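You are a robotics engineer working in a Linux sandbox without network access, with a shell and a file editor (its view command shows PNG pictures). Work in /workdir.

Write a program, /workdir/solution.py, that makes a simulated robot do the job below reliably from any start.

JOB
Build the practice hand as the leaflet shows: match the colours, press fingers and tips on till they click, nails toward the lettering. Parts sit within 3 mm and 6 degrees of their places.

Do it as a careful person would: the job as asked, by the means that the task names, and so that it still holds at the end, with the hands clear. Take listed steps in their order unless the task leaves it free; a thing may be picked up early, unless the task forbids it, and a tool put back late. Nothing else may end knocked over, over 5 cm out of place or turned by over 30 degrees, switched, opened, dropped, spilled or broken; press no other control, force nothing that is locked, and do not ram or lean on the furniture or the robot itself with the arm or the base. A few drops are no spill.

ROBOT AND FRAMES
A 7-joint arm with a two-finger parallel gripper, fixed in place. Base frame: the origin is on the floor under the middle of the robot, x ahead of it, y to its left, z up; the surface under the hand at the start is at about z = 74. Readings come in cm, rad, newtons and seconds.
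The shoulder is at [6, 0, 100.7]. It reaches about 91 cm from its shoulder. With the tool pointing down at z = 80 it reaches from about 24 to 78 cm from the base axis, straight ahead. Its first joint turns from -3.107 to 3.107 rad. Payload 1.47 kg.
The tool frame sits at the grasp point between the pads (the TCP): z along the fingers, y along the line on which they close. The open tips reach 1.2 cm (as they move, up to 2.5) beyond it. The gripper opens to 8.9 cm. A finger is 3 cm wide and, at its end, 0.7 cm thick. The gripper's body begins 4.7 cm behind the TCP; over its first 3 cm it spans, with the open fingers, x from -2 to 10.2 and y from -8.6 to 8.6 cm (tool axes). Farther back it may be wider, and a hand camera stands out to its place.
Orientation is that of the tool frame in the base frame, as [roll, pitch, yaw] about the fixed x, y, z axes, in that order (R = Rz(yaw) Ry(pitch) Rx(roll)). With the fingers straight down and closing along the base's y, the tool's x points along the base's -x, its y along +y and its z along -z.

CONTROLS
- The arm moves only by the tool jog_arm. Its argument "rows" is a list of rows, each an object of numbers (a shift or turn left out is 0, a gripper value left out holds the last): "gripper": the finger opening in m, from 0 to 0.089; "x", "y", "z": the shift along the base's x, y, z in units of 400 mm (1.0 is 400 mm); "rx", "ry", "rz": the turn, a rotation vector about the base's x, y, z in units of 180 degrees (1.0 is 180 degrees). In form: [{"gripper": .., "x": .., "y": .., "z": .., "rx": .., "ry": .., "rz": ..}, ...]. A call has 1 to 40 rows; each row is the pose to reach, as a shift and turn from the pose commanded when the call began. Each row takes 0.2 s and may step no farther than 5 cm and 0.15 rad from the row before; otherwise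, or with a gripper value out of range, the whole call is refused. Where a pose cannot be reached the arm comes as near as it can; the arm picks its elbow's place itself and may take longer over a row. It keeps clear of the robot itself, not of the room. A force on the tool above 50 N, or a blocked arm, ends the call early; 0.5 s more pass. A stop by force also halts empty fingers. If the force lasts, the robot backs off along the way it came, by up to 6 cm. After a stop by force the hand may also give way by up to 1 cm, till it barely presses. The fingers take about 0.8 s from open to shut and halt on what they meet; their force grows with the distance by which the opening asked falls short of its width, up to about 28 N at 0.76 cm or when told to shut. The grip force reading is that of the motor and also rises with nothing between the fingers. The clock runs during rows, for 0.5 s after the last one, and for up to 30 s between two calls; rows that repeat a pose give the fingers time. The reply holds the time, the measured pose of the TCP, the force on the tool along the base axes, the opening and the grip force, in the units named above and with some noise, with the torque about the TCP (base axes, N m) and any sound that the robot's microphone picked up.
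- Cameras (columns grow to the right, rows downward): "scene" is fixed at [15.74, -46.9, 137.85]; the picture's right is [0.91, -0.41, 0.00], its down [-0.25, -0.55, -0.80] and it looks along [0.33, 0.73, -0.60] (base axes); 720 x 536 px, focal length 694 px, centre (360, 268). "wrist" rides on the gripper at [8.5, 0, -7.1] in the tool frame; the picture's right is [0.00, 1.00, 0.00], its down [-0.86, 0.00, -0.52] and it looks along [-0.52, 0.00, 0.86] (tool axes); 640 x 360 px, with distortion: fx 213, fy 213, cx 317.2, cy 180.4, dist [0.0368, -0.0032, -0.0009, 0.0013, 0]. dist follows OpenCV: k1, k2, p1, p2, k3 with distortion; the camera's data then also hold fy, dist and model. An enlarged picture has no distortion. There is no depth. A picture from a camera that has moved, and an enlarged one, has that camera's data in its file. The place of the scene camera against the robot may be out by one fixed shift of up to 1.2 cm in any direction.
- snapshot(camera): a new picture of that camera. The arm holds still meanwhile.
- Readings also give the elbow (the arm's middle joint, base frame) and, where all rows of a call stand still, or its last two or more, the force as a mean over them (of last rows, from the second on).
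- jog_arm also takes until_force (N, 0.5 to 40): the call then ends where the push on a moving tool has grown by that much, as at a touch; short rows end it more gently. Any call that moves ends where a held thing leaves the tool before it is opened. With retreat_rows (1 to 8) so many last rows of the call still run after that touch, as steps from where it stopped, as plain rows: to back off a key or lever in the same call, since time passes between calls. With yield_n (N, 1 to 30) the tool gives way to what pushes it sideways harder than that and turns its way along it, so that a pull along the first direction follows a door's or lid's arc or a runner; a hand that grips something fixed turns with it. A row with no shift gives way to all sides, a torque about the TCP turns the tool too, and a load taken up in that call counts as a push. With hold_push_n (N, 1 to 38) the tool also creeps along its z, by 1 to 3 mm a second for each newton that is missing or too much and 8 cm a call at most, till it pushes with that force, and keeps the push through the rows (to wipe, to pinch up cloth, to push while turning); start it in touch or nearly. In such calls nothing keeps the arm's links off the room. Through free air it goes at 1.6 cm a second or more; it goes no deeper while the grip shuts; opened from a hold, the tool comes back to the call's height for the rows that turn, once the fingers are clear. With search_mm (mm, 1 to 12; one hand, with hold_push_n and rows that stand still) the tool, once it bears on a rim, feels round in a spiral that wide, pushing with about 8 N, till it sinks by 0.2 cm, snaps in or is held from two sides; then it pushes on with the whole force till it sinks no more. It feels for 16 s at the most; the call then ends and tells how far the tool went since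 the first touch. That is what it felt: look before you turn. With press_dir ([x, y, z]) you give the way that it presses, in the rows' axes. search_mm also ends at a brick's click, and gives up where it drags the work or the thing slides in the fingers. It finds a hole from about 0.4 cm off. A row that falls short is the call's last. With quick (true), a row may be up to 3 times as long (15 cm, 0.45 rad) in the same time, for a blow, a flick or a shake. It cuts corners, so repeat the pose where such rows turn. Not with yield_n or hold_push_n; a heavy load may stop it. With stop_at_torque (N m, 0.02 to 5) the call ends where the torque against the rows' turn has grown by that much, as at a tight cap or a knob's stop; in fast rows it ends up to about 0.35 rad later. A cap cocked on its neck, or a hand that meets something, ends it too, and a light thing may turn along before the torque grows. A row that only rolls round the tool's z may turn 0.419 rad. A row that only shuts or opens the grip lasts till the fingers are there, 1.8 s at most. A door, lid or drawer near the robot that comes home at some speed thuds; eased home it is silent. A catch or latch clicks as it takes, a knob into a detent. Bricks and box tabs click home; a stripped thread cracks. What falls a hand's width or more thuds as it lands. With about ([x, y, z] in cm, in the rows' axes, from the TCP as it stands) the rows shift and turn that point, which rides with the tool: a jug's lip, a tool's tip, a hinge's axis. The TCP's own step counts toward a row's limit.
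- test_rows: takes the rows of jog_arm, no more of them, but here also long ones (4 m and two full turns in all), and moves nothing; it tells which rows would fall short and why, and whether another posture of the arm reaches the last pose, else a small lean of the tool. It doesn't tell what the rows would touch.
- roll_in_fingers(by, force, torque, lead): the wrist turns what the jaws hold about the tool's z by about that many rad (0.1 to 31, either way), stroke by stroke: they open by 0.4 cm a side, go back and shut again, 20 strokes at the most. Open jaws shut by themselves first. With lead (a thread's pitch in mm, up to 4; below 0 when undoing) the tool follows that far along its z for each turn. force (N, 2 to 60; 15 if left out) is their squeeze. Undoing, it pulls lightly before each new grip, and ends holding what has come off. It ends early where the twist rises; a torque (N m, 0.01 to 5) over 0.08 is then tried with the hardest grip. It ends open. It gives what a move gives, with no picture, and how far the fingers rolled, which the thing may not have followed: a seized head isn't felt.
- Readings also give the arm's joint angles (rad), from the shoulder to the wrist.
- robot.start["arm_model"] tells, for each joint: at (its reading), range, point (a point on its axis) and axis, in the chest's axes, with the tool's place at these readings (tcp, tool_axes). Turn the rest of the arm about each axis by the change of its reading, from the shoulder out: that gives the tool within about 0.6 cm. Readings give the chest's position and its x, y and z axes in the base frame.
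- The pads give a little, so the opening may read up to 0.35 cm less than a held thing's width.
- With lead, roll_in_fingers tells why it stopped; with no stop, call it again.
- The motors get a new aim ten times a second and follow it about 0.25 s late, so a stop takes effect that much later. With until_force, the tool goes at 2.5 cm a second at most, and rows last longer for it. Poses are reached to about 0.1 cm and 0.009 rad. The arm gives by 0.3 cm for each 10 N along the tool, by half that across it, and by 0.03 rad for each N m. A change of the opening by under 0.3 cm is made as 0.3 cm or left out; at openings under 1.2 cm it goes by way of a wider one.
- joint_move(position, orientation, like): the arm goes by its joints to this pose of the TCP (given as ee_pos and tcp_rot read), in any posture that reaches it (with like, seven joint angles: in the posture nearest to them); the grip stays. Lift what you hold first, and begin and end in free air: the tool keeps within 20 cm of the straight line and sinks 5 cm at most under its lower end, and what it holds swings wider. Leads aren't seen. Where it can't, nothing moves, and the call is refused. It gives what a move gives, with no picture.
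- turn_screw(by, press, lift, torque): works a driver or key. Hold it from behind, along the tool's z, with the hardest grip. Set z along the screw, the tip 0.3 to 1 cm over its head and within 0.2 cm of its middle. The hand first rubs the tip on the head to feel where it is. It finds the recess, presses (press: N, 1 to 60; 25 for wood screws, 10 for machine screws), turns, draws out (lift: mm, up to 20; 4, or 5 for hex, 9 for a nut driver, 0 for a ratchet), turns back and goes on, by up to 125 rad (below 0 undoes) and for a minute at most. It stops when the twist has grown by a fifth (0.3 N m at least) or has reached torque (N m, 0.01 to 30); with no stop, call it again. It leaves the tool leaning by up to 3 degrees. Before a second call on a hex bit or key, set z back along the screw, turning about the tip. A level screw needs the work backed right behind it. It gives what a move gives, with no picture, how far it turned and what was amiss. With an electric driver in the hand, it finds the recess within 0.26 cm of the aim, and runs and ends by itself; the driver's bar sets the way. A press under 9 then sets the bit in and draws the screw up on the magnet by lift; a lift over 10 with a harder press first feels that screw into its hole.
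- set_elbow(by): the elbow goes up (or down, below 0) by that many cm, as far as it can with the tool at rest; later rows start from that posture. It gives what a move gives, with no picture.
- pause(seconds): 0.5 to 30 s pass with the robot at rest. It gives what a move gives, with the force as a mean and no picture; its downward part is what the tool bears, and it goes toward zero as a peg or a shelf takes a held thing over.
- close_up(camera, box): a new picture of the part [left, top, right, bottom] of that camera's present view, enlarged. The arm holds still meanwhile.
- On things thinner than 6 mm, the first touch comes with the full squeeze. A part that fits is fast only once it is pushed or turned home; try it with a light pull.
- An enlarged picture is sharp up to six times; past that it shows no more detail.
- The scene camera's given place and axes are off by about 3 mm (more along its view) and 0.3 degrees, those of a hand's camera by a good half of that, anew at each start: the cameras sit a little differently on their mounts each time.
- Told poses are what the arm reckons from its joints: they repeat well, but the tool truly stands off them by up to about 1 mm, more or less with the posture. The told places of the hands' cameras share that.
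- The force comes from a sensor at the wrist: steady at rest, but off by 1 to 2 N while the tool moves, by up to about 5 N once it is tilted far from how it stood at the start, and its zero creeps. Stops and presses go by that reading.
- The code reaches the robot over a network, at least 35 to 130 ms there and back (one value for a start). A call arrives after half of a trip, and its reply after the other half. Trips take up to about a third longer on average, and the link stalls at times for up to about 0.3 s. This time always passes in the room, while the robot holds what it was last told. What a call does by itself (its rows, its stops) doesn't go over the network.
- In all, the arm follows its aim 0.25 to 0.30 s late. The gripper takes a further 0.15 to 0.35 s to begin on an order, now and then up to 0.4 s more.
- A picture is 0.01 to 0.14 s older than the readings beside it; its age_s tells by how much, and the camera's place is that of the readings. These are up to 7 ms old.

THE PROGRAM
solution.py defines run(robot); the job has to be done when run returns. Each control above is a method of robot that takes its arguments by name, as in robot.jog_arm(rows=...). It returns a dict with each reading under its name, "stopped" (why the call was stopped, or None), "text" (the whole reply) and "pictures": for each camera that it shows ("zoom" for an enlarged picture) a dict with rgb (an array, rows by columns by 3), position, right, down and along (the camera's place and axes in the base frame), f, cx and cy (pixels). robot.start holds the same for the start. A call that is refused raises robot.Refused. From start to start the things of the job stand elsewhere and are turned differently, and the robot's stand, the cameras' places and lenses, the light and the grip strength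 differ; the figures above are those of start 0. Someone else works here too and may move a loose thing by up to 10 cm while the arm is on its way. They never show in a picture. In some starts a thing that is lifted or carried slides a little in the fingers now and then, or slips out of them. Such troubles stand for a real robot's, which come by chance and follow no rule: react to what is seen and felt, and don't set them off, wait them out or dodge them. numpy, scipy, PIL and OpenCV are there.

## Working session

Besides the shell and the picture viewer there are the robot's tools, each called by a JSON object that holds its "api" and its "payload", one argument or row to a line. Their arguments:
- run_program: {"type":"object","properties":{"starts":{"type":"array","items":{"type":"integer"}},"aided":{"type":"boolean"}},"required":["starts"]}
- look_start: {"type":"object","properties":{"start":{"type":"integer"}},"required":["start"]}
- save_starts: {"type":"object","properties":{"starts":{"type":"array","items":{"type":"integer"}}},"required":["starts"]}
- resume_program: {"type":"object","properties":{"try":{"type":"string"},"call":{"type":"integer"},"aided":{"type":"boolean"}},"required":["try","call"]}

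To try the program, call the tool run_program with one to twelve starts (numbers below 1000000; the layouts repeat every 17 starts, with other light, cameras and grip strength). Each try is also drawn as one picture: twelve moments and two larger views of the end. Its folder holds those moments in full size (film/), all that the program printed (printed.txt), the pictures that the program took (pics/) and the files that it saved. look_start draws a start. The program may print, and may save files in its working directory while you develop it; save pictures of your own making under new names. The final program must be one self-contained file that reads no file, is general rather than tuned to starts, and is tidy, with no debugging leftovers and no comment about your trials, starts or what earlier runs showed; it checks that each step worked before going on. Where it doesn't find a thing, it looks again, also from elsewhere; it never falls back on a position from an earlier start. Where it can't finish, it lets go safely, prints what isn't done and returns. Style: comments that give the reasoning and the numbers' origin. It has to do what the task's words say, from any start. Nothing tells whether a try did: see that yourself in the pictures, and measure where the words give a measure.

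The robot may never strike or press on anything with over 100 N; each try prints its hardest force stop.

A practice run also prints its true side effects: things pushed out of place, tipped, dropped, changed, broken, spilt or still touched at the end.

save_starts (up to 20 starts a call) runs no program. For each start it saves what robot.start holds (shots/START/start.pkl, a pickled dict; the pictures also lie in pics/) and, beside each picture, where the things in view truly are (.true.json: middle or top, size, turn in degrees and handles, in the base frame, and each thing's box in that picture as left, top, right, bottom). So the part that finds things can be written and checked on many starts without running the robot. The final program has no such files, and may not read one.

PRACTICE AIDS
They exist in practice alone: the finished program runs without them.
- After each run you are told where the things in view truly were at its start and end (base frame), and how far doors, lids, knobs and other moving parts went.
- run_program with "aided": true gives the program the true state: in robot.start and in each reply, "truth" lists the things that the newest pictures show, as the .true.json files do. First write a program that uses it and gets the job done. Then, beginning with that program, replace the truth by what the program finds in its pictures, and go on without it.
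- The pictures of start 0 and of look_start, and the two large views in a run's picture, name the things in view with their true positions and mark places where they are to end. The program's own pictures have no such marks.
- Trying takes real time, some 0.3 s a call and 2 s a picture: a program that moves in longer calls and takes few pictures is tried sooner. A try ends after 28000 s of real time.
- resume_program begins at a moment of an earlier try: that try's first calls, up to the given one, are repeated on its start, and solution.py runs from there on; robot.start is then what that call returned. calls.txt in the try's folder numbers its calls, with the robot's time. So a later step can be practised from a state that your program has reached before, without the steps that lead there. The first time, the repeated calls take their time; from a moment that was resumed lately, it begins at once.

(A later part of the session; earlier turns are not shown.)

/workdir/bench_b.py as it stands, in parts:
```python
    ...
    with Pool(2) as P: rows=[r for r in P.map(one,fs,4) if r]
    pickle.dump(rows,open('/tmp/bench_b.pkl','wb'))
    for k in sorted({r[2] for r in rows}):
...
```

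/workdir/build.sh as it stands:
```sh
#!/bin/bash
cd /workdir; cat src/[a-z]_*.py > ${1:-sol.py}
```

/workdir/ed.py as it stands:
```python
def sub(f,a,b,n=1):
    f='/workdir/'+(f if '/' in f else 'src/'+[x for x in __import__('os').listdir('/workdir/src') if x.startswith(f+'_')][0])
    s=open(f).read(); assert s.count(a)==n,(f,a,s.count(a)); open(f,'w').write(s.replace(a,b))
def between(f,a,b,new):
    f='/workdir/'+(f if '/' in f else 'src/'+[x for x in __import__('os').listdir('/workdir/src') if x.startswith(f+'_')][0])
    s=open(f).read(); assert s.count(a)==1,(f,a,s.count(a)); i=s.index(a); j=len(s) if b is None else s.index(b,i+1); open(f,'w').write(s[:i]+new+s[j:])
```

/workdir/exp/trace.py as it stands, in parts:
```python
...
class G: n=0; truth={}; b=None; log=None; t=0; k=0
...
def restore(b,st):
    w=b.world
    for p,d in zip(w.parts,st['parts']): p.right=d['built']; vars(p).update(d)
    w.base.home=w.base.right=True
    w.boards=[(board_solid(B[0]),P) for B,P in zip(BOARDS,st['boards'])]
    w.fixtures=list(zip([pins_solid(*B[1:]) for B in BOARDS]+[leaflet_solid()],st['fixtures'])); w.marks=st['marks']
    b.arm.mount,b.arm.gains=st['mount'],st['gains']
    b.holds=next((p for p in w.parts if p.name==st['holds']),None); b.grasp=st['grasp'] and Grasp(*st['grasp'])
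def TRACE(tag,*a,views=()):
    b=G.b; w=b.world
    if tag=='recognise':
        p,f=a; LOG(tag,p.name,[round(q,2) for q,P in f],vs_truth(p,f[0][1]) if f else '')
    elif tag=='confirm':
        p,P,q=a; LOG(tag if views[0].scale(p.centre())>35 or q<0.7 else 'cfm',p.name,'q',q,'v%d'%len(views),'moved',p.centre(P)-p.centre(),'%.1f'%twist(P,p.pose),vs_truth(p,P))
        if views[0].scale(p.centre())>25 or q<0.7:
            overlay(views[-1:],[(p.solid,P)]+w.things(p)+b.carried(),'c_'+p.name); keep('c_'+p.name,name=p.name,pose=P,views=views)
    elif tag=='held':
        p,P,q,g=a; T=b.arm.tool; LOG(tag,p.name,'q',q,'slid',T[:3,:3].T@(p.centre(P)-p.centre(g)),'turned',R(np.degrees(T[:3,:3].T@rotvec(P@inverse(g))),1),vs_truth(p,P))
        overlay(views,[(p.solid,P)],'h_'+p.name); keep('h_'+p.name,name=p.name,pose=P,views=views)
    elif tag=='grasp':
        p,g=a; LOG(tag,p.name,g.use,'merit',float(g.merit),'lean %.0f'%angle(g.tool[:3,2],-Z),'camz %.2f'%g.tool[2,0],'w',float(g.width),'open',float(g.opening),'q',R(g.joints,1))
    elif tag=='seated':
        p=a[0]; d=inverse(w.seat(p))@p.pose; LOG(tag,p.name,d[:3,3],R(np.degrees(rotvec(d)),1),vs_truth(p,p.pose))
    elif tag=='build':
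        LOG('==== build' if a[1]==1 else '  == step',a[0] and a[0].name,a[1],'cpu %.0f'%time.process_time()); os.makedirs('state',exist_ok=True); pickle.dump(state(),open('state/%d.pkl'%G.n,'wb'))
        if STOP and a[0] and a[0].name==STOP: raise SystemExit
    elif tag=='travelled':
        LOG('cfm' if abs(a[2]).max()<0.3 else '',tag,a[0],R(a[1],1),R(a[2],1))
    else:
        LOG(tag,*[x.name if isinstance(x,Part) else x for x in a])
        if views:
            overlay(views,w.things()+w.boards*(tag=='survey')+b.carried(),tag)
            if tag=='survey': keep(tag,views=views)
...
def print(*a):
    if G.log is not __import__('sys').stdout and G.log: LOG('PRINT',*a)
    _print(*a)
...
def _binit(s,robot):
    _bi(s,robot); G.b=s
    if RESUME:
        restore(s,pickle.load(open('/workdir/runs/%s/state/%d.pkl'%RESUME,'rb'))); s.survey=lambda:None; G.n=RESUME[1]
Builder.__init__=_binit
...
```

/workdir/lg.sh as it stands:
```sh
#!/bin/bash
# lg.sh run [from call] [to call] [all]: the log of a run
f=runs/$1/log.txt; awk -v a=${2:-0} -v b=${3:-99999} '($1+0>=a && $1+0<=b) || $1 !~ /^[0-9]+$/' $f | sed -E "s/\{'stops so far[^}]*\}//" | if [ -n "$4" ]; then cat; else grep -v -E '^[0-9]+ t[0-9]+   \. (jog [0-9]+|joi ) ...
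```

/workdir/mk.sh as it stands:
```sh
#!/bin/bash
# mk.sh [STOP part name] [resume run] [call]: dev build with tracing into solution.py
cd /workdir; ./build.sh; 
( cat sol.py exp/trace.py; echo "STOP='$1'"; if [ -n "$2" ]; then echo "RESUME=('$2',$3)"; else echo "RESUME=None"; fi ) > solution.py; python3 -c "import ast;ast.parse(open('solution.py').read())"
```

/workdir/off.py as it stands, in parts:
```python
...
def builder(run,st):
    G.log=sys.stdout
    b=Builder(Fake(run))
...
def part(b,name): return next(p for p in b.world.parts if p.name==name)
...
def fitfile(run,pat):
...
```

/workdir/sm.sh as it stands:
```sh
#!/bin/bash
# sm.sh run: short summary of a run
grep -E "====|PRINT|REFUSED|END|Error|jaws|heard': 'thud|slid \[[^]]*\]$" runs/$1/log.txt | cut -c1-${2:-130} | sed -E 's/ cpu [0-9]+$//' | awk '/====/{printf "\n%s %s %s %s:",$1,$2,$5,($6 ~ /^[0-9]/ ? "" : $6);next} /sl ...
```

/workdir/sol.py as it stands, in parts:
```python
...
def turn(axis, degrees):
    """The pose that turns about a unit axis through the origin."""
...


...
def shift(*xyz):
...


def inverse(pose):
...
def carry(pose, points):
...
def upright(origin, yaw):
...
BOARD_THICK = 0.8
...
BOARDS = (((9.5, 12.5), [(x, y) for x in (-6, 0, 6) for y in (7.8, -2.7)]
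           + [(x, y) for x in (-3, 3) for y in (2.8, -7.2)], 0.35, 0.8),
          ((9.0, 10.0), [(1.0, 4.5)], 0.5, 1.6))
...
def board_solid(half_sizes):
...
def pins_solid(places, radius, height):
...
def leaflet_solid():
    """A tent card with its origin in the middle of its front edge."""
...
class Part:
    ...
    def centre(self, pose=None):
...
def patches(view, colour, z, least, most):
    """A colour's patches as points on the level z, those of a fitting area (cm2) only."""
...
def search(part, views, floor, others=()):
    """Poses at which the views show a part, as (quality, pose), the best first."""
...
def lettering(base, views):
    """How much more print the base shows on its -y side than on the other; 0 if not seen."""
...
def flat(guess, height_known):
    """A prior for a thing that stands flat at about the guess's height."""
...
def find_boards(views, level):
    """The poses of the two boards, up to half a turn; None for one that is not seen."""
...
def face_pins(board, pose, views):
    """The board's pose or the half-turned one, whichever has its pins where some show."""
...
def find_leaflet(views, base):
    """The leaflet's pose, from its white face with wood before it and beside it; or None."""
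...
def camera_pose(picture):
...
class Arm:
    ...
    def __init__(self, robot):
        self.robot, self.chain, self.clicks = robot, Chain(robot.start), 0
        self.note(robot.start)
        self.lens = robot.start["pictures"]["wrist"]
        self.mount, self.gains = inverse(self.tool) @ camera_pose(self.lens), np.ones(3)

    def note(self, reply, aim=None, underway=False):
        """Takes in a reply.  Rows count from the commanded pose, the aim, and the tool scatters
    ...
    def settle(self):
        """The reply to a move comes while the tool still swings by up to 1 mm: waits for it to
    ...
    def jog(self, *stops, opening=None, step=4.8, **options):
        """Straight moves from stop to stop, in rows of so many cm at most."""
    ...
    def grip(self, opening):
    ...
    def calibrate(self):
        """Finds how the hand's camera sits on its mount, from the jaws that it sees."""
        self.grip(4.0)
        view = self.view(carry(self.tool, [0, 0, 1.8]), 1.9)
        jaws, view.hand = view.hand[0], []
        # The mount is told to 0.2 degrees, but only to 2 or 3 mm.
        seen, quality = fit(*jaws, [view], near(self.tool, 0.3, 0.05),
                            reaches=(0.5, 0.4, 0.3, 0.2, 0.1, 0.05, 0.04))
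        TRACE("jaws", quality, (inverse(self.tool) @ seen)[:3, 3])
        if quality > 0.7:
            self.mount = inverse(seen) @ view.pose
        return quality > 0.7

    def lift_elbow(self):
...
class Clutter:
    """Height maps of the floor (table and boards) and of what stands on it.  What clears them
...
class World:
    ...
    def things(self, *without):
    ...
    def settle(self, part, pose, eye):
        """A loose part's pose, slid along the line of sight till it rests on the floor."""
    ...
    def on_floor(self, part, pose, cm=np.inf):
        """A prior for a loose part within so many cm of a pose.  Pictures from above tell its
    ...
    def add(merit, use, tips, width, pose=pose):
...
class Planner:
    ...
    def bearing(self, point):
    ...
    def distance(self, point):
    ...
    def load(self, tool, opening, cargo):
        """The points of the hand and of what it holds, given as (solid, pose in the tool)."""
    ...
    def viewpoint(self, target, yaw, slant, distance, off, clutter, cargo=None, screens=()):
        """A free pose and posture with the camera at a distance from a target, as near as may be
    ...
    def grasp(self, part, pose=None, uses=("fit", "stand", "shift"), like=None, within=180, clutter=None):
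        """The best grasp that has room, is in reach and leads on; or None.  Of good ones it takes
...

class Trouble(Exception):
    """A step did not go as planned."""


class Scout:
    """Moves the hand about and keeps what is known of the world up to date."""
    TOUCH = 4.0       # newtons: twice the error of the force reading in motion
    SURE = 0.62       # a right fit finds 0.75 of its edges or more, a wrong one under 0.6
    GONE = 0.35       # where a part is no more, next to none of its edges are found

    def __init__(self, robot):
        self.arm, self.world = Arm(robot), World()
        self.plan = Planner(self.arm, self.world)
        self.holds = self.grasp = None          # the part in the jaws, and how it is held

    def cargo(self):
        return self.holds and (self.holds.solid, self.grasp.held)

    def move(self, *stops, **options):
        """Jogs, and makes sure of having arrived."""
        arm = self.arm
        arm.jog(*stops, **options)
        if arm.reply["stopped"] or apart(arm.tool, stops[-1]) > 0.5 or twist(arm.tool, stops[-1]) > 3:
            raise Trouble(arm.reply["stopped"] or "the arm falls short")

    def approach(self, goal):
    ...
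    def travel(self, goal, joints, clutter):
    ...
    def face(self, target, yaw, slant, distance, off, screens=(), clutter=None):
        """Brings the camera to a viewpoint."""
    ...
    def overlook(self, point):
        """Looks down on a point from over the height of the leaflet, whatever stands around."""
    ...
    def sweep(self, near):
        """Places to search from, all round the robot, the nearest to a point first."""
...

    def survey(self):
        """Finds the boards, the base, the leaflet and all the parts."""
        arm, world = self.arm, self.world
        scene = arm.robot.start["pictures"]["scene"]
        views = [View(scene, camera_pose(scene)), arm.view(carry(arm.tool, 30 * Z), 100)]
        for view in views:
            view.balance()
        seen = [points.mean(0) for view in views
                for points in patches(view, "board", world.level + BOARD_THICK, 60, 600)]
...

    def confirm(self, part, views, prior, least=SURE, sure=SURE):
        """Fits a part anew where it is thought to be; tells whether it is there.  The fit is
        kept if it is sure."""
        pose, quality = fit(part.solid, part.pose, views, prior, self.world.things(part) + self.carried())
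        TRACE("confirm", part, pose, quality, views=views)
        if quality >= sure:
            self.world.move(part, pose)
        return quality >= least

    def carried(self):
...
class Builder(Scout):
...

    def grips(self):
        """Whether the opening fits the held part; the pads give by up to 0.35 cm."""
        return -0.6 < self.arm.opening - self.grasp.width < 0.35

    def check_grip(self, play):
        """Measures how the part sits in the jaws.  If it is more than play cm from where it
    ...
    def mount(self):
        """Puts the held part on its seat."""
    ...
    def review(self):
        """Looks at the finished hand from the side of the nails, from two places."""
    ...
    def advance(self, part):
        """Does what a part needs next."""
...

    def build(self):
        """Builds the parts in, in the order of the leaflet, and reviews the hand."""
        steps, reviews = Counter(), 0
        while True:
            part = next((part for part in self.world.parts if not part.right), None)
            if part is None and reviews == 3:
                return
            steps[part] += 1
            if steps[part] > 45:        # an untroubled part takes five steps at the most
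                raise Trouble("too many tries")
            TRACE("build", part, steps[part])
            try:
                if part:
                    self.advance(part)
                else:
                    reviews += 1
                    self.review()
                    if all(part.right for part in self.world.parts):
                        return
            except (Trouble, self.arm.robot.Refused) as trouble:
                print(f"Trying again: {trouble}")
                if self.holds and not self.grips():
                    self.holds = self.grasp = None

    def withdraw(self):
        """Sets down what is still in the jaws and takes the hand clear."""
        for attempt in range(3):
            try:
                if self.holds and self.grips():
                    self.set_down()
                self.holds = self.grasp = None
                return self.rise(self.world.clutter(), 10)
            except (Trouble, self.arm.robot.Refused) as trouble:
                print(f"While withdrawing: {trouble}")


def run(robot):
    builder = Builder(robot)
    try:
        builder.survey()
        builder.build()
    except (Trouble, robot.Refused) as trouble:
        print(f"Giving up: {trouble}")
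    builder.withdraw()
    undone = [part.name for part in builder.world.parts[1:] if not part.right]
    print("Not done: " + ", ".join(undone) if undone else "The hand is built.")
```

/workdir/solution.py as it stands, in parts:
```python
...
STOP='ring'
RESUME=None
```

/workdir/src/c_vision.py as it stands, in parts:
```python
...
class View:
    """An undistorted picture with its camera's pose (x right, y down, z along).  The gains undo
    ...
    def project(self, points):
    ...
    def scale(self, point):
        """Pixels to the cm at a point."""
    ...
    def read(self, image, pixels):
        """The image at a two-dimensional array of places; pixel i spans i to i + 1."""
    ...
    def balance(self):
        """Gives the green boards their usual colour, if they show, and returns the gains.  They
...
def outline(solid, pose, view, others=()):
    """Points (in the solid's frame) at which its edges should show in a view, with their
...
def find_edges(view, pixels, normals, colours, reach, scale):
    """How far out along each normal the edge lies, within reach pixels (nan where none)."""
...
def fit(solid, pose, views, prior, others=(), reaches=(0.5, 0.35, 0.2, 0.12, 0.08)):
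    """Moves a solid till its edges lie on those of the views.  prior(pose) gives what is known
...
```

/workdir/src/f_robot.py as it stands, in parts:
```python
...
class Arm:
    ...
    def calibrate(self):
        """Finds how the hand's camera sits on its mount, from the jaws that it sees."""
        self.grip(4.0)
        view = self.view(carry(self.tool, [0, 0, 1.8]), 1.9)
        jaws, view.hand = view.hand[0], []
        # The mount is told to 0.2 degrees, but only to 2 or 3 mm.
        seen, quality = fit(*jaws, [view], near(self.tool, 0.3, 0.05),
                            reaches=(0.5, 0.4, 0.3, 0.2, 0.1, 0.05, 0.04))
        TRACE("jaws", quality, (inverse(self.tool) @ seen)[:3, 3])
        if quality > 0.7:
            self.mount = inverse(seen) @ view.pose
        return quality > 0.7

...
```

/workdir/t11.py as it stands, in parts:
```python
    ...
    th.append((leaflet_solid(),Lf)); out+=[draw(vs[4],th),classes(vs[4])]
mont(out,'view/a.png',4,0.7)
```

```bash
cd /workdir; cat > x <<'E'
#!/bin/bash
# x file: run a script with /workdir importable, single-threaded
cd /workdir; export OMP_NUM_THREADS=1 OPENBLAS_NUM_THREADS=1; f=$1; shift; python3 -c "exec(open('$f').read())" "$@"
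E
chmod +x x; export OMP_NUM_THREADS=1 OPENBLAS_NUM_THREADS=1; grep -n "ramp(pink" src/*; python3 bench_b.py;  python3 bench_a.py
```

```text
src/c_vision.py:88:                skin=lambda: (ramp(pink, 0.05, 0.11), ramp(u, 0.7, 0.5), ramp(v, -0.02, 0.1),
built base    n  10 q [0.95 0.95 1.  ] err [0.042, 0.069, 0.035] chg [0.007, 0.007, 0.002] tw 0.1
built finger  n  59 q [0.71 0.92 1.  ] err [0.039, 0.032, 0.084] chg [0.007, 0.006, 0.003] tw 0.3
built palm    n  18 q [0.56 0.64 0.86] err [0.054, 0.061, 0.026] chg [0.036, 0.024, 0.005] tw 0.1
built ring    n   6 q [0.32 0.56 0.92] err [0.136, 0.132, 0.047] chg [0.11, 0.116, 0.013] tw 0.2
built tip     n  39 q [0.43 0.66 0.84] err [0.117, 0.16, 0.11] chg [0.064, 0.057, 0.009] tw 0.6
held finger   n 138 q [0.82 0.92 0.97] err [0.043, 0.074, 0.054] chg [0.002, 0.001, 0.001] tw 0.1
held palm     n  14 q [0.85 0.88 0.92] err [0.056, 0.056, 0.065] chg [0.001, 0.001, 0.0] tw 0.0
held ring     n  10 q [0.83 0.91 0.98] err [0.062, 0.034, 0.051] chg [0.002, 0.001, 0.001] tw 0.0
held tip      n  99 q [0.52 0.91 0.95] err [0.056, 0.047, 0.047] chg [0.001, 0.001, 0.001] tw 0.1
loose finger  n 211 q [0.66 0.79 0.98] err [0.067, 0.068, 0.034] chg [0.037, 0.021, 0.056] tw 1.4
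loose ring    n  55 q [0.68 1.   1.  ] err [0.053, 0.065, 0.044] chg [0.032, 0.008, 0.023] tw 0.5
loose tip     n 208 q [0.25 0.66 0.89] err [0.09, 0.092, 0.108] chg [0.04, 0.036, 0.087] tw 3.2
021_start4 orange tip 0.63 0.38 [-0.02 -0.28 -0.12]
021_start6 purple tip 0.70 0.64 [ 0.19 -0.13 -0.5 ]
023_start105 green tip 0.68 0.57 [ 0.07 -0.2   0.04]
023_start106 blue tip 0.72 0.63 [ 0.01 -0.02  0.15]
023_start106 purple tip 0.77 0.69 [-0.21  0.04  0.23]
023_start107 orange tip 0.71 0.72 [ 0.2  -0.15 -0.21]
023_start109 green tip 0.50 0.31 [0.05 0.18 0.18]
023_start110 green tip 0.55 0.43 [-0.13  0.25  0.15]
024_start111 red finger 0.67 0.53 [-0.44 -0.22  0.02]
024_start111 purple tip 0.53 0.31 [-0.22 -0.17  0.31]
024_start113 red tip 0.53 0.62 [-0.12 -0.14  0.21]
024_start114 green tip 0.60 0.39 [-0.08  0.   -0.11]
finger good pct [0.67 0.73 0.85 0.9 ] bad pct [0.22 0.43 0.54 0.63] err rms [0.13 0.1  0.18]
tip good pct [0.5  0.64 0.72 0.8 ] bad pct [0.44 0.55 0.66 0.78] err rms [0.12 0.11 0.18]
ring good pct [0.79 0.81 0.92 0.97] bad pct [0.   0.27 0.42 0.5 ] err rms [0.12 0.12 0.15]
palm good pct [0.73 0.85 0.93 0.96] bad pct [0. 0. 0. 0.] err rms [0.09 0.11 0.1 ]
cpu 6.403723155761906
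```

```bash
cd /workdir; sed -i 's/ramp(pink, 0.05, 0.11)/ramp(pink, 0.03, 0.1)/' src/c_vision.py; ./build.sh; cat > dots.py <<'E'
def dots(p,P,v,others,size=320):
    c=p.centre(P); s=v.scale(c); half=1.15*p.solid.radius*s; x,y=v.project(c); k=size/2/half
    im=np.clip(v.rgb[:,:,::-1],0,255).astype(np.uint8)
    M=np.array([[k,0,size/2-k*(x-0.5)-0.5],[0,k,size/2-k*(y-0.5)-0.5]]); im=cv2.warpAffine(im,M,(size,size),flags=cv2.INTER_CUBIC)
    pts,n,cols=outline(p.solid,P,v,others)
    if len(pts):
        pix=v.project(carry(P,pts)); off=find_edges(v,pix,n,cols,max(2.0,0.08*s),s)
        for u,o in zip(pix,off): cv2.circle(im,tuple(((u-[x,y])*k+size/2).astype(int)),1,(0,255,0) if abs(o)<max(1.5,0.05*s) else (0,0,255) if np.isfinite(o) else (255,0,0),-1)
    return im
def sheet(ims,cols,name):
    ims=ims+[np.zeros_like(ims[0])]*(-len(ims)%cols)
    cv2.imwrite(name,np.vstack([np.hstack(ims[i:i+cols]) for i in range(0,len(ims),cols)]))
E
cat > /tmp/a.py <<'E'
from off import *
exec(open('dots.py').read())
rows=[r for r in pickle.load(open('/tmp/bench_b.pkl','rb')) if r[2].startswith('loose') and r[3]<0.7]
ims=[];seen=set()
for r in sorted(rows,key=lambda r:r[3]):
    b,views,d=fitfile(r[0],r[1]); p=part(b,d['name']); v=views[-1]; s=v.scale(p.centre())
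    key=(r[0],p.name,s>35)
    if key in seen: continue
    seen.add(key)
    print(len(ims),r[0],r[1],'%.2f'%r[3],r[4],'scale %.0f'%s,len(views))
    im=dots(p,d['pose'],v,b.world.things(p)); cv2.putText(im,str(len(ims)),(5,20),0,0.7,(255,255,255),2); ims.append(im)
sheet(ims[:15],5,'view/a.png')
E
./x /tmp/a.py
```

```text
0 021_start4 0268_56_c_orange-tip.pkl 0.25 [-0.04  0.12  0.07] scale 12 1
1 021_start15 0402_78_c_green-tip.pkl 0.42 [-0.13  0.03  0.01] scale 15 1
2 019_start0 0286_54_c_green-tip.pkl 0.55 [-0.06  0.08  0.  ] scale 11 1
3 021_start15 0468_99_c_purple-tip.pkl 0.60 [-0.11  0.01  0.01] scale 29 1
4 021_start4 0798_183_c_purple-tip.pkl 0.60 [-0.21 -0.02  0.05] scale 11 1
5 019_start9 0328_52_c_purple-tip.pkl 0.60 [0.06 0.11 0.03] scale 15 1
6 021_start15 0642_145_c_blue-tip.pkl 0.61 [ 0.36 -0.51  0.49] scale 10 1
7 021_start6 0227_36_c_green-tip.pkl 0.65 [ 0.08  0.   -0.06] scale 13 1
8 021_start4 0402_84_c_blue-finger.pkl 0.66 [ 0.03 -0.1  -0.  ] scale 48 1
9 019_start9 0388_63_c_blue-tip.pkl 0.67 [ 0.08 -0.03  0.06] scale 12 1
10 019_start0 0052_3_c_ring.pkl 0.68 [-0.27 -0.04  0.1 ] scale 49 1
11 021_start6 0411_75_c_orange-tip.pkl 0.68 [-0.14 -0.01  0.04] scale 12 1
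12 019_start0 0130_21_c_red-finger.pkl 0.68 [0.11 0.26 0.04] scale 70 1
13 019_start9 0290_45_c_blue-finger.pkl 0.69 [-0.02  0.17  0.03] scale 11 1
14 019_start0 0224_42_c_blue-tip.pkl 0.69 [-0.05 -0.31  0.34] scale 12 1
15 021_start6 0227_35_c_orange-finger.pkl 0.70 [0.28 0.01 0.15] scale 13 1
```

View /workdir/view/a.png

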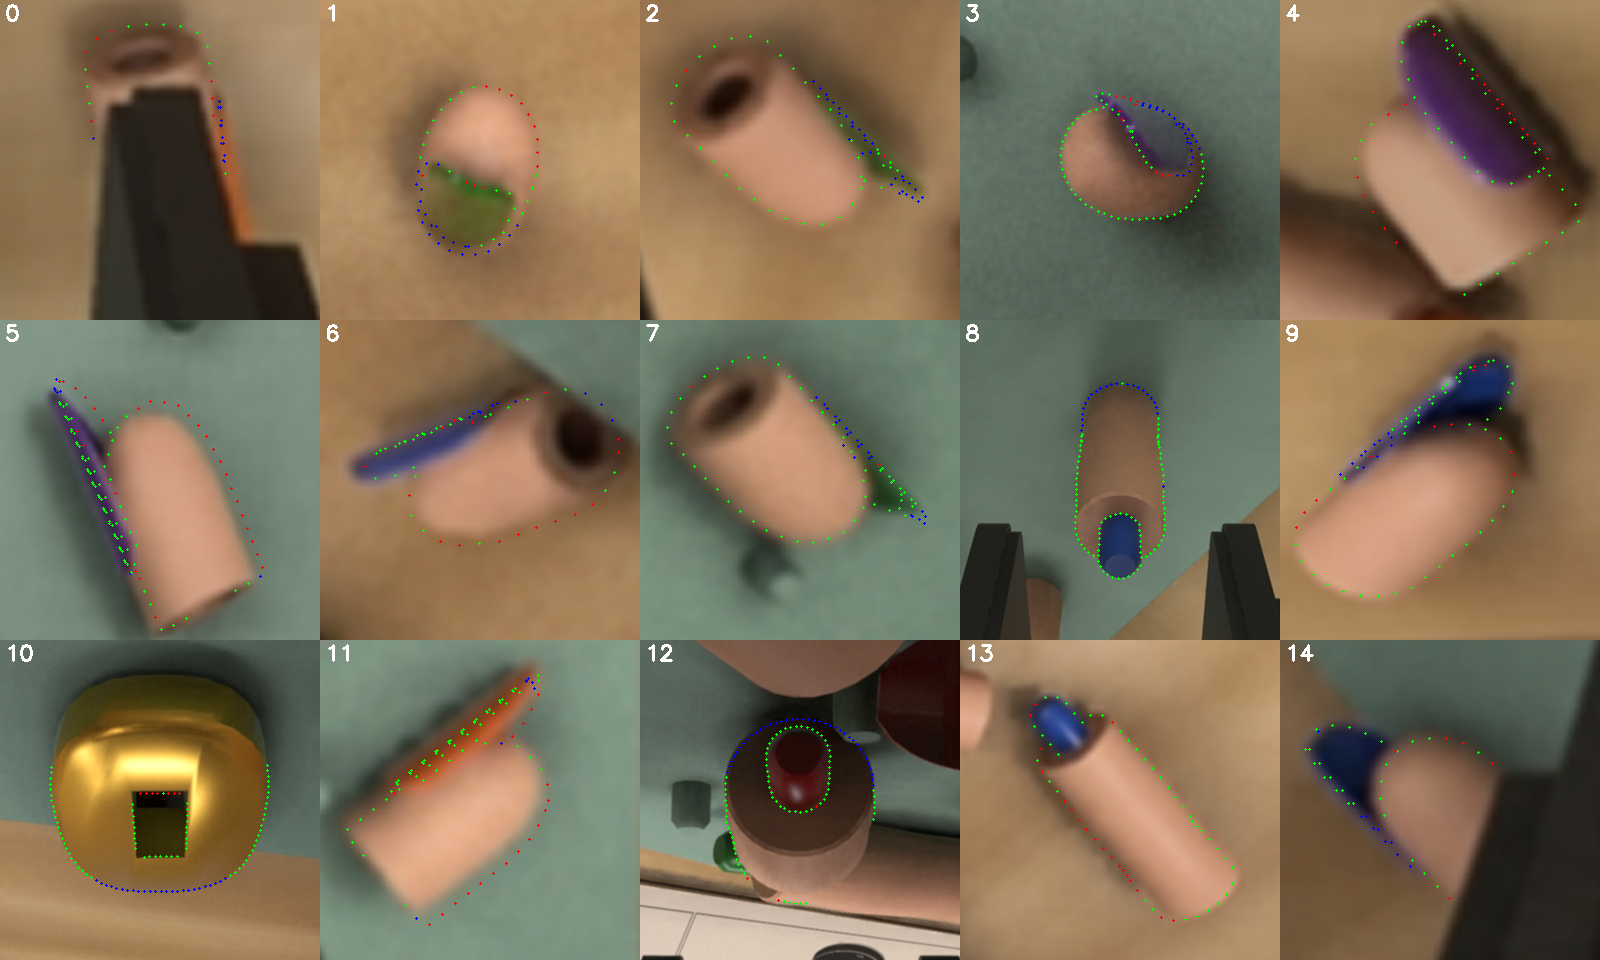

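```bash
cd /workdir; cat > /tmp/e.py <<'E'
from ed import *
sub('i','''class Trouble(Exception):
    """A step did not go as planned."""
''','''class Trouble(Exception):
    """A step did not go as planned."""


class Knock(Trouble):
    """The hand has run into something on a way that was thought to be free."""
''')
sub('i','''    SURE = 0.62       # a right fit finds 0.75 of its edges or more, a wrong one under 0.6
    GONE = 0.35       # where a part is no more, next to none of its edges are found
''','''    # The share of its edges that a fit finds.  From near, a right one has 0.75 or more and a
    # wrong one under 0.6; from afar the two overlap; where a part is no more, there are few.
    CLEAR, SURE, GONE = 0.75, 0.62, 0.35
''')
sub('i','''        arm.jog(*stops, **options)
        if arm.reply["stopped"] or''','''        arm.jog(*stops, **options)
        if arm.reply["stopped"] and "until_force" not in options and (not self.holds or self.grips()):
            raise Knock(arm.reply["stopped"])
        if arm.reply["stopped"] or''')
sub('i','''    def move(self, *stops''','''    def grips(self):
        """Whether the opening fits the held part; the pads give by up to 0.35 cm."""
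        return -0.6 < self.arm.opening - self.grasp.width < 0.35

    def move(self, *stops''')
sub('j','''    def grips(self):
        """Whether the opening fits the held part; the pads give by up to 0.35 cm."""
        return -0.6 < self.arm.opening - self.grasp.width < 0.35

''','')
between('i','    def survey(self):','    def confirm(','''    def locate_boards(self):
        """Flies over the table till both boards show.  Returns their poses and the views."""
        arm, level = self.arm, self.world.level
        scene = arm.robot.start["pictures"]["scene"]
        views = [View(scene, camera_pose(scene)), arm.view(carry(arm.tool, 30 * Z), 100)]
        for view in views:
            view.balance()
        seen = [points.mean(0) for view in views
                for points in patches(view, "board", level + BOARD_THICK, 60, 600)]
        seen = [point for point in seen if 25 < self.plan.distance(point) < 95]
        middle = [(np.min(seen, 0) + np.max(seen, 0)) / 2] if seen else []
        wide = []
        for point in middle + seen + self.sweep(arm.tool[:3, 3]):
            wide.append(self.overlook(point))
            arm.gains = arm.gains * wide[-1].balance()
            if not arm.calibrated and not self.holds:
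                arm.calibrate()
            boards = find_boards(wide, level)
            if all(pose is not None for pose in boards):
                return boards, wide
        raise Trouble("the boards are not to be seen")

    def survey(self):
        """Finds the boards, the base, the leaflet and all the loose parts."""
        arm, world = self.arm, self.world
        boards, wide = self.locate_boards()
        TRACE("calibrated", arm.calibrated, arm.mount[:3, 3], arm.gains)
        places = [pose[:3, 3] for pose in boards]
        tiles = [arm.view((places[0] + places[1]) / 2, 13)]
        for place in sorted(places, key=self.plan.distance, reverse=True):
            for side in (-8, 8):        # two viewpoints tell heights
                wide.append(self.overlook(carry(upright(place, self.plan.bearing(place)), side * Y)))
                tiles += self.tiles(place)
        world.boards, world.fixtures, world.marks = [], [], []
        for board, pose in zip(BOARDS, boards):
            solid = board_solid(board[0])
            pose = face_pins(board, fit(solid, pose, tiles, flat(pose, 0.05))[0], tiles)
            world.boards.append((solid, pose))
            world.fixtures.append((pins_solid(*board[1:]), pose))
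            world.marks.extend(carry(pose, solid.points))
        self.seek(world.base, (places[0] + places[1]) / 2, tiles + wide)
        leaflet = find_leaflet(wide, world.base.pose)
        if leaflet is None:
            raise Trouble("the leaflet is not to be seen")
        world.fixtures.append((leaflet_solid(), leaflet))
        world.marks.extend(carry(leaflet, [[-21, 0, 0], [21, 0, 0]]))
        loose = [part for part in world.parts if not part.built and part is not self.holds]
        for part in loose:
            part.pose = None
        # A finger's peg may pass for a nail, but not the other way round: tips come last.
        for part in sorted(loose, key=lambda p: p.kind == "tip"):
            self.recognise(part, tiles, self.CLEAR)
        for part in loose:
            if part.pose is None:
                self.seek(part, places[part.kind in ("ring", "palm")], tiles)
            world.marks.append(part.centre())
        TRACE("survey", views=tiles + wide)

    def recognise(self, part, views, least=SURE):
        """Searches views for a part.  Returns the quality of the find, or 0 if it is under least."""
        world = self.world
        others = world.fixtures if part is world.base else world.things(part) + self.carried()
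        floor = world.level + (part is not world.base) * BOARD_THICK / 2
        found = search(part, views, floor, others)
        TRACE("recognise", part, found)
        if not found or found[0][0] < least:
            return 0.0
        quality, pose = found[0]
        if part is world.base:
            side = lettering(pose, views)
            TRACE("lettering", side)
            if abs(side) < 0.05:
                return 0.0
            pose = pose @ turn(Z, 180 * (side < 0))
        else:       # from one viewpoint the distance is known least
            rested = world.settle(part, pose, views[0].eye)
            rested, fair = fit(part.solid, rested, views, world.on_floor(part, rested), others)
            pose = rested if fair > quality - 0.1 else pose
        world.move(part, pose)
        return quality

    def spot(self, part, views):
        """Tells whether views from afar show a part.  A doubtful find is checked from as near
        as may be while the palm, 10 cm tall, might stand anywhere."""
        if part is self.world.base:
            return self.recognise(part, views)
        quality = self.recognise(part, views, self.GONE)
        if 0 < quality < self.CLEAR:
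            centre, part.pose = part.centre(), None
            self.face(centre, self.plan.bearing(centre) + 180, 0, 23, 14, self.world.things(),
                      Clutter(self.world.things(), [], self.world.level + 11))
            return self.recognise(part, [self.arm.view(centre, part.solid.radius + 3)])
        return quality

    def seek(self, part, near, views=()):
        """Searches for a part: in the views at hand, about a point, then all over the table."""
        world = self.world
        around = [carry(upright(near, self.plan.bearing(near)), offset)
                  for offset in ((0, 0, 0), (-8, 14, 0), (-8, -14, 0))]
        if views and self.spot(part, views):
            return
        for point in around + [pose[:3, 3] for _, pose in world.boards] + self.sweep(near):
            wide = self.overlook(point)
            if self.spot(part, self.tiles(np.append(point[:2], world.level)) + [wide]):
                return
        raise Trouble(f"the {part.name} is not to be seen")

''')
sub('f','''self.mount, self.gains = inverse(self.tool) @ camera_pose(self.lens), np.ones(3)
''','''self.mount, self.gains = inverse(self.tool) @ camera_pose(self.lens), np.ones(3)
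        self.calibrated = False
''')
sub('f','''            self.mount = inverse(seen) @ view.pose
        return quality > 0.7
''','''            self.mount, self.calibrated = inverse(seen) @ view.pose, True
        self.grip(8.9)
''')
between('j','    def build(self):','    def withdraw(','''    def build(self):
        """Builds the parts in, in the order of the leaflet, and reviews the hand."""
        steps, reviews, knocks, surveyed = Counter(), 0, 0, False
        while True:
            part = next((part for part in self.world.parts if not part.right), None)
            if part is None and reviews == 3:
                return
            steps[part] += 1
            if steps[part] > 45 or knocks > 2:      # an untroubled part takes five steps at the most
                raise Trouble("too many tries")
            TRACE("build", part, steps[part])
            try:
                if not surveyed:
                    self.survey()
                    surveyed = True
                elif part:
                    self.advance(part)
                else:
                    reviews += 1
                    self.review()
                    if all(part.right for part in self.world.parts):
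                        return
            except (Trouble, self.arm.robot.Refused) as trouble:
                print(f"Trying again: {trouble}")
                if self.holds and not self.grips():
                    self.holds = self.grasp = None
                if isinstance(trouble, Knock):      # then nothing is certain any more
                    knocks, surveyed = knocks + 1, False
                    self.arm.jog(shift(10 * Z) @ self.arm.tool, step=1.0, until_force=15)

''')
sub('j','''        builder.survey()
''','')
sub('exp/trace.py','''        restore(s,pickle.load(open('/workdir/runs/%s/state/%d.pkl'%RESUME,'rb'))); s.survey=lambda:None; G.n=RESUME[1]''','''        restore(s,pickle.load(open('/workdir/runs/%s/state/%d.pkl'%RESUME,'rb'))); s.survey=lambda:delattr(s,'survey'); G.n=RESUME[1]; s.arm.calibrated=True''')
sub('exp/trace.py','''        if STOP and a[0] and a[0].name==STOP: raise SystemExit''','''        if STOP and a[0] and a[0].name==STOP and w.boards: raise SystemExit''')
E
./x /tmp/e.py; grep -n "seek(" src/*.py; ./mk.sh "" 021_start4 177; ./sm.sh 021_start4 | head -20; ./sm.sh 021_start15 | head; ./sm.sh 021_start13 | head
```

```text
src/i_scout.py:149:        self.seek(world.base, (places[0] + places[1]) / 2, tiles + wide)
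src/i_scout.py:163:                self.seek(part, places[part.kind in ("ring", "palm")], tiles)
src/i_scout.py:203:    def seek(self, part, near, views=()):
src/i_scout.py:250:                self.seek(other, place)
src/i_scout.py:259:            self.seek(base, base.centre())
src/j_build.py:280:                self.seek(other, self.arm.tool[:3, 3])

      9 t10 jaws 0.76 [-0.26 -0.10 0.30]
55 t44 ring : [-0.04,0.02,0.06]
87 t82 palm : [0.01,0.04,-0.02]
118 t115 red finger: [-0.10,0.18,-0.00]
177 t186 red tip:
      813 t867 PRINT Giving up: too many tries
      821 t878 PRINT Not done: red tip, orange finger, green finger, blue finger, purple finger, orange tip, green tip, blue tip, purple
      821 t878 END

      9 t10 jaws 0.76 [-0.01 0.04 -0.05]
41 t28 ring : [-0.03,0.02,0.04]
72 t77 palm : [0.03,0.06,-0.02]
129 t148 red finger: [0.05,0.09,-0.03]
189 t227 red tip: [0.03,0.09,0.92]
251 t304 orange finger:
      433 t529 PRINT Trying again: too little room to take the orange finger that way
      881 t1044 PRINT Giving up: too many tries
      882 t1046 PRINT Not done: orange finger, green finger, blue finger, purple finger, orange tip, green tip, blue tip, purple tip

      10 t10 jaws 0.75 [0.17 0.04 0.16]
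56 t44 ring :
      61 t49 PRINT Trying again: no way to take the ring
      66 t52 PRINT Trying again: no way to take the ring
      71 t55 PRINT Trying again: no way to take the ring
      76 t58 PRINT Trying again: no way to take the ring
      81 t61 PRINT Trying again: no way to take the ring
      86 t63 PRINT Trying again: no way to take the ring
      91 t66 PRINT Trying again: no way to take the ring
```

```bash
cd /workdir; cat > /tmp/e.py <<'E'
from ed import *
between('i','    def spot(self','    def seek(','''    def spot(self, part, views):
        """Tells whether views from afar show a part.  A doubtful find is checked from as near
        as may be while the palm, 10 cm tall, might stand anywhere."""
        world = self.world
        quality = self.recognise(part, views, self.SURE if part is world.base else self.GONE)
        if part is world.base or not 0 < quality < self.CLEAR:
            return quality > 0
        centre, part.pose = part.centre(), None
        clutter = Clutter(world.things(), [], world.level + 11)
        nearer = self.plan.viewpoint(centre, self.plan.bearing(centre) + 180, 0, 23, 14, clutter,
                                     self.cargo(), world.things())
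        if nearer is None:
            return False
        self.travel(*nearer, clutter)
        return self.recognise(part, [self.arm.view(centre, part.solid.radius + 3)]) > 0

''')
E
./x /tmp/e.py; grep -h jaws runs/02[34]*/log.txt | awk '{printf "%s ",$4}'; ./mk.sh "orange finger" 021_start4 177
```

```text
0.75 0.82 0.75 0.74 0.79 0.74 0.79 0.80 0.76 0.86 0.70 0.76 0.76 0.74 0.82 0.78 0.81 
```

{"api": "resume_program", "payload": {
  "try": "021_start4",
  "call": 177,
  "aided": true
}}

```text
start 4: the program ran to its end; ended at 336 s after 135 calls; force stops 0; side effects: none; picture: runs/025_start4/film.png
truly, at the start (base frame, cm): hand base middle [19.5, 57.7, 76.7], turned -62.0 degrees; wrist ring middle [-0.1, 59.4, 75.3], turned 166.0 degrees; plastic palm middle [4.8, 81.5, 79.8], turned -68.0 degrees; plastic thumb middle [46.1, 28.4, 75.0], turned 59.0 degrees; red nailed fingertip middle [47.1, 34.6, 75.0], turned 109.0 degrees; orange pegged finger middle [42.7, 33.9, 75.7], turned 139.0 degrees; orange nailed fingertip middle [41.8, 25.6, 74.8], turned -42.0 degrees; green pegged finger middle [15.6, 30.6, 74.9], turned -158.0 degrees; green nailed fingertip middle [31.2, 32.1, 75.6], turned 75.0 degrees; blue pegged finger middle [35.9, 38.1, 75.7], turned 59.0 degrees; blue nailed fingertip middle [20.4, 31.7, 74.9], turned 160.0 degrees; purple pegged finger middle [40.7, 36.0, 75.6], turned 57.0 degrees; purple nailed fingertip middle [47.2, 32.5, 74.8], turned 158.0 degrees; parts board middle [35.7, 39.1, 74.8], turned -42.0 degrees
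truly, at the end (base frame, cm): hand base middle [19.5, 57.7, 76.7], turned -62.0 degrees; wrist ring middle [19.5, 57.6, 76.5], turned 119.0 degrees; plastic palm middle [18.9, 58.9, 82.2], turned -62.0 degrees; plastic thumb middle [16.6, 63.1, 84.5], turned 174.0 degrees; red nailed fingertip middle [16.6, 63.1, 86.8], turned -61.0 degrees; orange pegged finger middle [42.6, 33.9, 75.7], turned 141.0 degrees; orange nailed fingertip middle [41.8, 25.6, 74.8], turned -42.0 degrees; green pegged finger middle [15.6, 30.5, 74.9], turned -159.0 degrees; green nailed fingertip middle [31.2, 32.1, 75.6], turned 75.0 degrees; blue pegged finger middle [35.9, 38.1, 75.7], turned 59.0 degrees; blue nailed fingertip middle [20.4, 31.7, 74.9], turned 160.0 degrees; purple pegged finger middle [40.6, 36.1, 75.6], turned 57.0 degrees; purple nailed fingertip middle [22.4, 44.6, 74.8], turned 157.0 degrees; parts board middle [4.2, 70.5, 75.2], turned -45.0 degrees; practice hand leaflet middle [41.0, 72.3, 87.3], turned -53.0 degrees; parts board middle [35.7, 39.1, 74.8], turned -42.0 degrees
```

```bash
cd /workdir; ./lg.sh 025_start4 | grep -v "  \. " | cut -c1-150; ./mk.sh "green finger" 021_start15 251
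```

```text
177 t0 ==== build red tip 1 cpu 1
177 t0   == step red tip 2 cpu 1
180 t194  travelled 21 [0.7 0.0 -0.0 2.4 -0.0 0.4 0.0] [0.4 0.0 -0.4 -0.0 0.0 0.0 -0.0]
185 t196  travelled 2 [0.7 0.3 -0.0 2.0 -0.0 0.9 0.0] [0.4 0.0 -0.4 -0.0 0.2 0.0 -0.1]
189 t197 confirm red tip q 0.92 v2 moved [0.07 0.10 -0.16] 2.7 T(0) d[-0.02 -0.12 -0.08] tilt 90/91 yaw 103/109
190 t202  travelled 5 [0.5 0.0 0.1 2.4 0.3 0.5 -0.8] [0.4 0.0 -0.4 -0.0 0.0 0.0 -0.0]
195 t204  travelled 3 [0.6 0.3 0.0 2.0 -0.0 0.8 -0.4] [0.3 0.0 -0.4 0.0 0.1 0.0 -0.1]
199 t205 confirm purple tip q 0.97 v2 moved [0.03 -0.00 -0.00] 0.5 T(0) d[-0.04 -0.08 -0.11] tilt 91/91 yaw 157/158
199 t205 confirm orange tip q 0.61 v2 moved [0.06 0.08 0.01] 6.6 T(0) d[0.03 -0.05 0.04] tilt 92/92 yaw -61/-42
199 t205 grasp purple tip shift merit -3.40 lean 1 camz -0.02 w 1.73 open 2.93 q [0.6 0.4 0.0 2.1 -0.0 0.6 -0.4]
201 t209  travelled 4 [0.6 0.4 0.0 2.1 -0.0 0.7 -0.4] [0.3 0.0 -0.4 -0.0 0.2 0.0 -0.1]
203 t210 confirm purple tip q 0.99 v1 moved [-0.00 0.00 0.04] 1.0 T(0) d[-0.04 -0.08 -0.08] tilt 91/91 yaw 156/158
203 t210 grasp purple tip shift merit -3.40 lean 1 camz -0.01 w 1.73 open 2.93 q [0.6 0.4 0.0 2.1 -0.0 0.6 -0.4]
209 t217 held purple tip q 0.99 slid [0.01 -0.04 0.01] turned [-0.2 -0.2 0.1] T(0) d[0.02 -0.13 0.01] tilt 91/91 yaw 156/157
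209 t217   == step red tip 3 cpu 6
212 t222 held purple tip q 0.99 slid [-0.01 -0.01 0.01] turned [0.1 -0.2 0.1] T(0) d[0.01 -0.08 -0.01] tilt 90/90 yaw 154/155
214 t225 set down [0.07 -0.05 -0.09]
216 t227   == step red tip 4 cpu 7
217 t230  travelled 8 [0.9 0.1 -0.1 2.4 -0.3 0.5 0.8] [0.4 0.0 -0.4 0.0 0.1 -0.0 -0.0]
222 t233  travelled 3 [0.7 0.3 -0.0 1.9 0.0 0.9 0.5] [0.4 0.0 -0.4 0.0 0.2 0.0 -0.1]
226 t234 confirm red tip q 0.95 v2 moved [-0.05 0.03 -0.01] 1.7 T(0) d[-0.05 -0.09 -0.11] tilt 91/91 yaw 110/109
226 t234 confirm orange tip q 0.69 v2 moved [0.03 0.05 -0.01] 4.5 T(0) d[-0.01 -0.09 0.02] tilt 93/92 yaw -45/-42
226 t234 grasp red tip shift merit -4.51 lean 11 camz -0.20 w 2.12 open 3.32 q [0.7 0.6 -0.0 1.7 0.1 1.0 0.3]
228 t237  travelled 3 [0.7 0.6 -0.0 1.7 0.1 1.0 0.4] [0.3 0.0 -0.3 -0.0 0.2 0.0 -0.1]
230 t238 confirm red tip q 0.97 v1 moved [0.01 0.01 0.04] 1.9 T(0) d[-0.04 -0.08 -0.07] tilt 93/91 yaw 114/109
230 t238 grasp red tip shift merit -4.33 lean 13 camz -0.22 w 2.12 open 3.32 q [0.7 0.6 -0.0 1.7 0.1 1.0 0.3]
236 t245 held red tip q 0.93 slid [0.05 -0.05 -0.00] turned [0.3 -0.4 -1.6] T(0) d[0.02 -0.13 -0.03] tilt 93/91 yaw 116/112
236 t245   == step red tip 5 cpu 8
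240 t252 held red tip q 0.95 slid [0.01 -0.01 -0.00] turned [-1.5 -0.0 -0.2] T(0) d[0.02 0.01 -0.05] tilt 90/89 yaw -164/-170
242 t255 set down [-0.02 -0.04 -0.03]
244 t258   == step red tip 6 cpu 9
254 t263 confirm red tip q 0.94 v2 moved [-0.04 -0.04 -0.05] 1.7 T(0) d[0.00 -0.09 -0.06] tilt 92/91 yaw -158/-160
254 t263 confirm green finger q 0.61 v2 moved [-0.09 0.05 0.00] 4.5 T(0) d[-0.11 -0.04 0.03] tilt 91/92 yaw -158/-159
254 t263 grasp red tip stand merit -0.05 lean 27 camz -0.45 w 2.12 open 3.32 q [1.5 0.6 0.0 1.8 -0.2 1.2 -0.3]
258 t267 confirm red tip q 0.94 v1 moved [-0.01 0.03 -0.05] 1.4 T(0) d[-0.01 -0.06 -0.10] tilt 93/91 yaw -153/-160
258 t267 grasp red tip stand merit -0.05 lean 28 camz -0.46 w 2.12 open 3.32 q [1.5 0.6 0.0 1.8 -0.2 1.2 -0.2]
264 t274 held red tip q 0.95 slid [-0.01 -0.05 -0.01] turned [0.6 -0.1 -0.3] T(0) d[0.10 -0.11 -0.09] tilt 93/91 yaw -153/-159
264 t274   == step red tip 7 cpu 11
267 t282  travelled 28 [1.6 0.8 0.4 1.7 -1.1 1.7 2.7] [0.3 -0.0 -0.4 0.0 0.2 -0.2 -0.1]
269 t283 held red tip q 0.97 slid [0.01 -0.00 -0.01] turned [-0.0 0.3 -0.1] T(0) d[0.08 -0.09 -0.01] tilt 0/1 yaw -0/1
271 t286 set down [0.02 -0.04 0.05]
273 t289   == step red tip 8 cpu 11
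276 t298  travelled 37 [1.0 0.3 0.2 2.0 0.2 1.0 -2.1] [-0.4 0.0 0.4 0.0 -0.1 -0.0 0.1]
280 t299 confirm red tip q 0.89 v1 moved [0.05 0.04 0.01] 2.1 T(0) d[0.11 -0.04 0.03] tilt 0/0 yaw 2/2
280 t299 grasp red tip fit merit -0.07 lean 0 camz -0.00 w 2.12 open 3.32 q [1.3 0.4 0.2 2.2 -0.1 0.6 -1.7]
282 t303  travelled 7 [1.3 0.2 0.1 2.2 -0.0 0.7 -1.7] [-0.5 0.1 0.5 -0.0 -0.2 0.0 0.2]
284 t304 confirm red tip q 0.68 v1 moved [-0.00 0.06 -0.01] 2.4 T(0) d[0.11 0.02 0.02] tilt 0/0 yaw -0/2
284 t304 grasp red tip fit merit -0.07 lean 0 camz 0.00 w 2.12 open 3.32 q [1.3 0.4 0.2 2.2 -0.1 0.6 -1.6]
290 t312 held red tip q 0.92 slid [0.03 0.00 -0.01] turned [0.5 0.4 -1.8] T(0) d[0.04 -0.00 0.01] tilt 1/0 yaw 1/2
290 t312   == step red tip 9 cpu 12
292 t316  travelled 14 [1.2 0.3 0.1 1.7 0.0 1.0 -0.7] [-0.3 0.0 0.4 -0.0 -0.2 0.0 0.1]
295 t317 confirm red finger q 0.98 v1 moved [0.04 -0.00 -0.00] 0.2 T(0) d[0.07 -0.05 -0.11] tilt 1/0 yaw -62/174
296 t320  travelled 9 [1.4 0.7 0.0 1.3 -0.0 1.2 -0.6] [-0.3 0.0 0.4 0.0 -0.3 0.0 0.1]
298 t321 held red tip q 0.90 slid [0.02 0.00 -0.01] turned [0.1 0.3 -0.9] T(0) d[0.07 -0.02 0.02] tilt 0/1 yaw -61/-61
299 t321 confirm red finger q 0.94 v1 moved [-0.04 -0.05 0.00] 0.2 T(0) d[0.04 -0.10 -0.11] tilt 0/0 yaw -62/174
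302 t325 slid [-0.04 0.07 0.91]
303 t327 pushed 12 [-0.29 0.37 0.39]
304 t328 pushed 14 [-0.33 0.54 0.20] 0
305 t330 pushed 20 [-0.27 0.65 -0.32] 1
306 t332 eased [-0.27 0.52 -0.20] 1
308 t334   == step red tip 10 cpu 13
311 t336 confirm red tip q 0.96 v1 moved [0.08 0.03 0.00] 0.8 T(0) d[0.06 -0.08 -0.03] tilt 1/1 yaw -62/-61
311 t336 seated red tip [0.01 0.11 0.00] [0.8 -0.1 0.1] T(0) d[0.06 -0.08 -0.03] tilt 1/1 yaw -62/-61
311 t336 ==== build orange finger 1 cpu 13
311 t336 END cpu 13
```

{"api": "resume_program", "payload": {
  "try": "021_start15",
  "call": 251,
  "aided": true
}}

```text
start 15: the program ran to its end; ended at 422 s after 96 calls; force stops 0; side effects: none; picture: runs/026_start15/film.png
truly, at the start (base frame, cm): hand base middle [21.9, 52.8, 76.7], turned -79.0 degrees; wrist ring middle [17.1, 76.7, 75.5], turned -111.0 degrees; plastic palm middle [12.1, 83.0, 79.8], turned -149.0 degrees; plastic thumb middle [60.7, 35.2, 75.0], turned 180.0 degrees; red nailed fingertip middle [34.4, 32.5, 75.7], turned 79.0 degrees; orange pegged finger middle [50.2, 31.0, 74.9], turned -52.0 degrees; orange nailed fingertip middle [46.4, 47.4, 75.6], turned 26.0 degrees; green pegged finger middle [45.8, 52.6, 75.7], turned -92.0 degrees; green nailed fingertip middle [44.8, 36.2, 75.6], turned 104.0 degrees; blue pegged finger middle [49.6, 25.4, 74.9], turned 139.0 degrees; blue nailed fingertip middle [28.2, 41.7, 74.8], turned -149.0 degrees; purple pegged finger middle [48.9, 21.0, 74.8], turned -97.0 degrees; purple nailed fingertip middle [54.3, 33.4, 74.7], turned 94.0 degrees; parts board middle [11.0, 71.1, 75.2], turned -45.0 degrees
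truly, at the end (base frame, cm): hand base middle [21.9, 52.8, 76.7], turned -79.0 degrees; wrist ring middle [21.9, 52.8, 76.5], turned -79.0 degrees; plastic palm middle [21.6, 54.1, 82.2], turned -79.0 degrees; plastic thumb middle [20.6, 58.8, 84.5], turned -158.0 degrees; red nailed fingertip middle [20.6, 58.8, 86.8], turned -78.0 degrees; orange pegged finger middle [21.2, 56.0, 88.9], turned -89.0 degrees; orange nailed fingertip middle [46.4, 47.4, 75.6], turned 26.0 degrees; green pegged finger middle [45.8, 52.6, 75.7], turned -90.0 degrees; green nailed fingertip middle [44.8, 36.3, 75.7], turned 105.0 degrees; blue pegged finger middle [49.6, 25.4, 74.9], turned 139.0 degrees; blue nailed fingertip middle [28.2, 41.7, 74.8], turned -149.0 degrees; purple pegged finger middle [48.9, 21.0, 74.8], turned -97.0 degrees; purple nailed fingertip middle [54.3, 33.4, 74.7], turned 94.0 degrees; parts board middle [11.0, 71.1, 75.2], turned -45.0 degrees; practice hand leaflet middle [45.5, 75.0, 87.3], turned -43.0 degrees; parts board middle [42.4, 39.6, 74.8], turned -45.0 degrees
```

```bash
cd /workdir; sed -i 's/        if quality > 0.7:\n            self.mount/X/' src/f_robot.py; sed -i 's/if quality > 0.7:/if quality > 0.6:/' src/f_robot.py; grep -n "quality > 0.6" src/f_robot.py; ./mk.sh ""
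```

```text
104:        if quality > 0.6:
```

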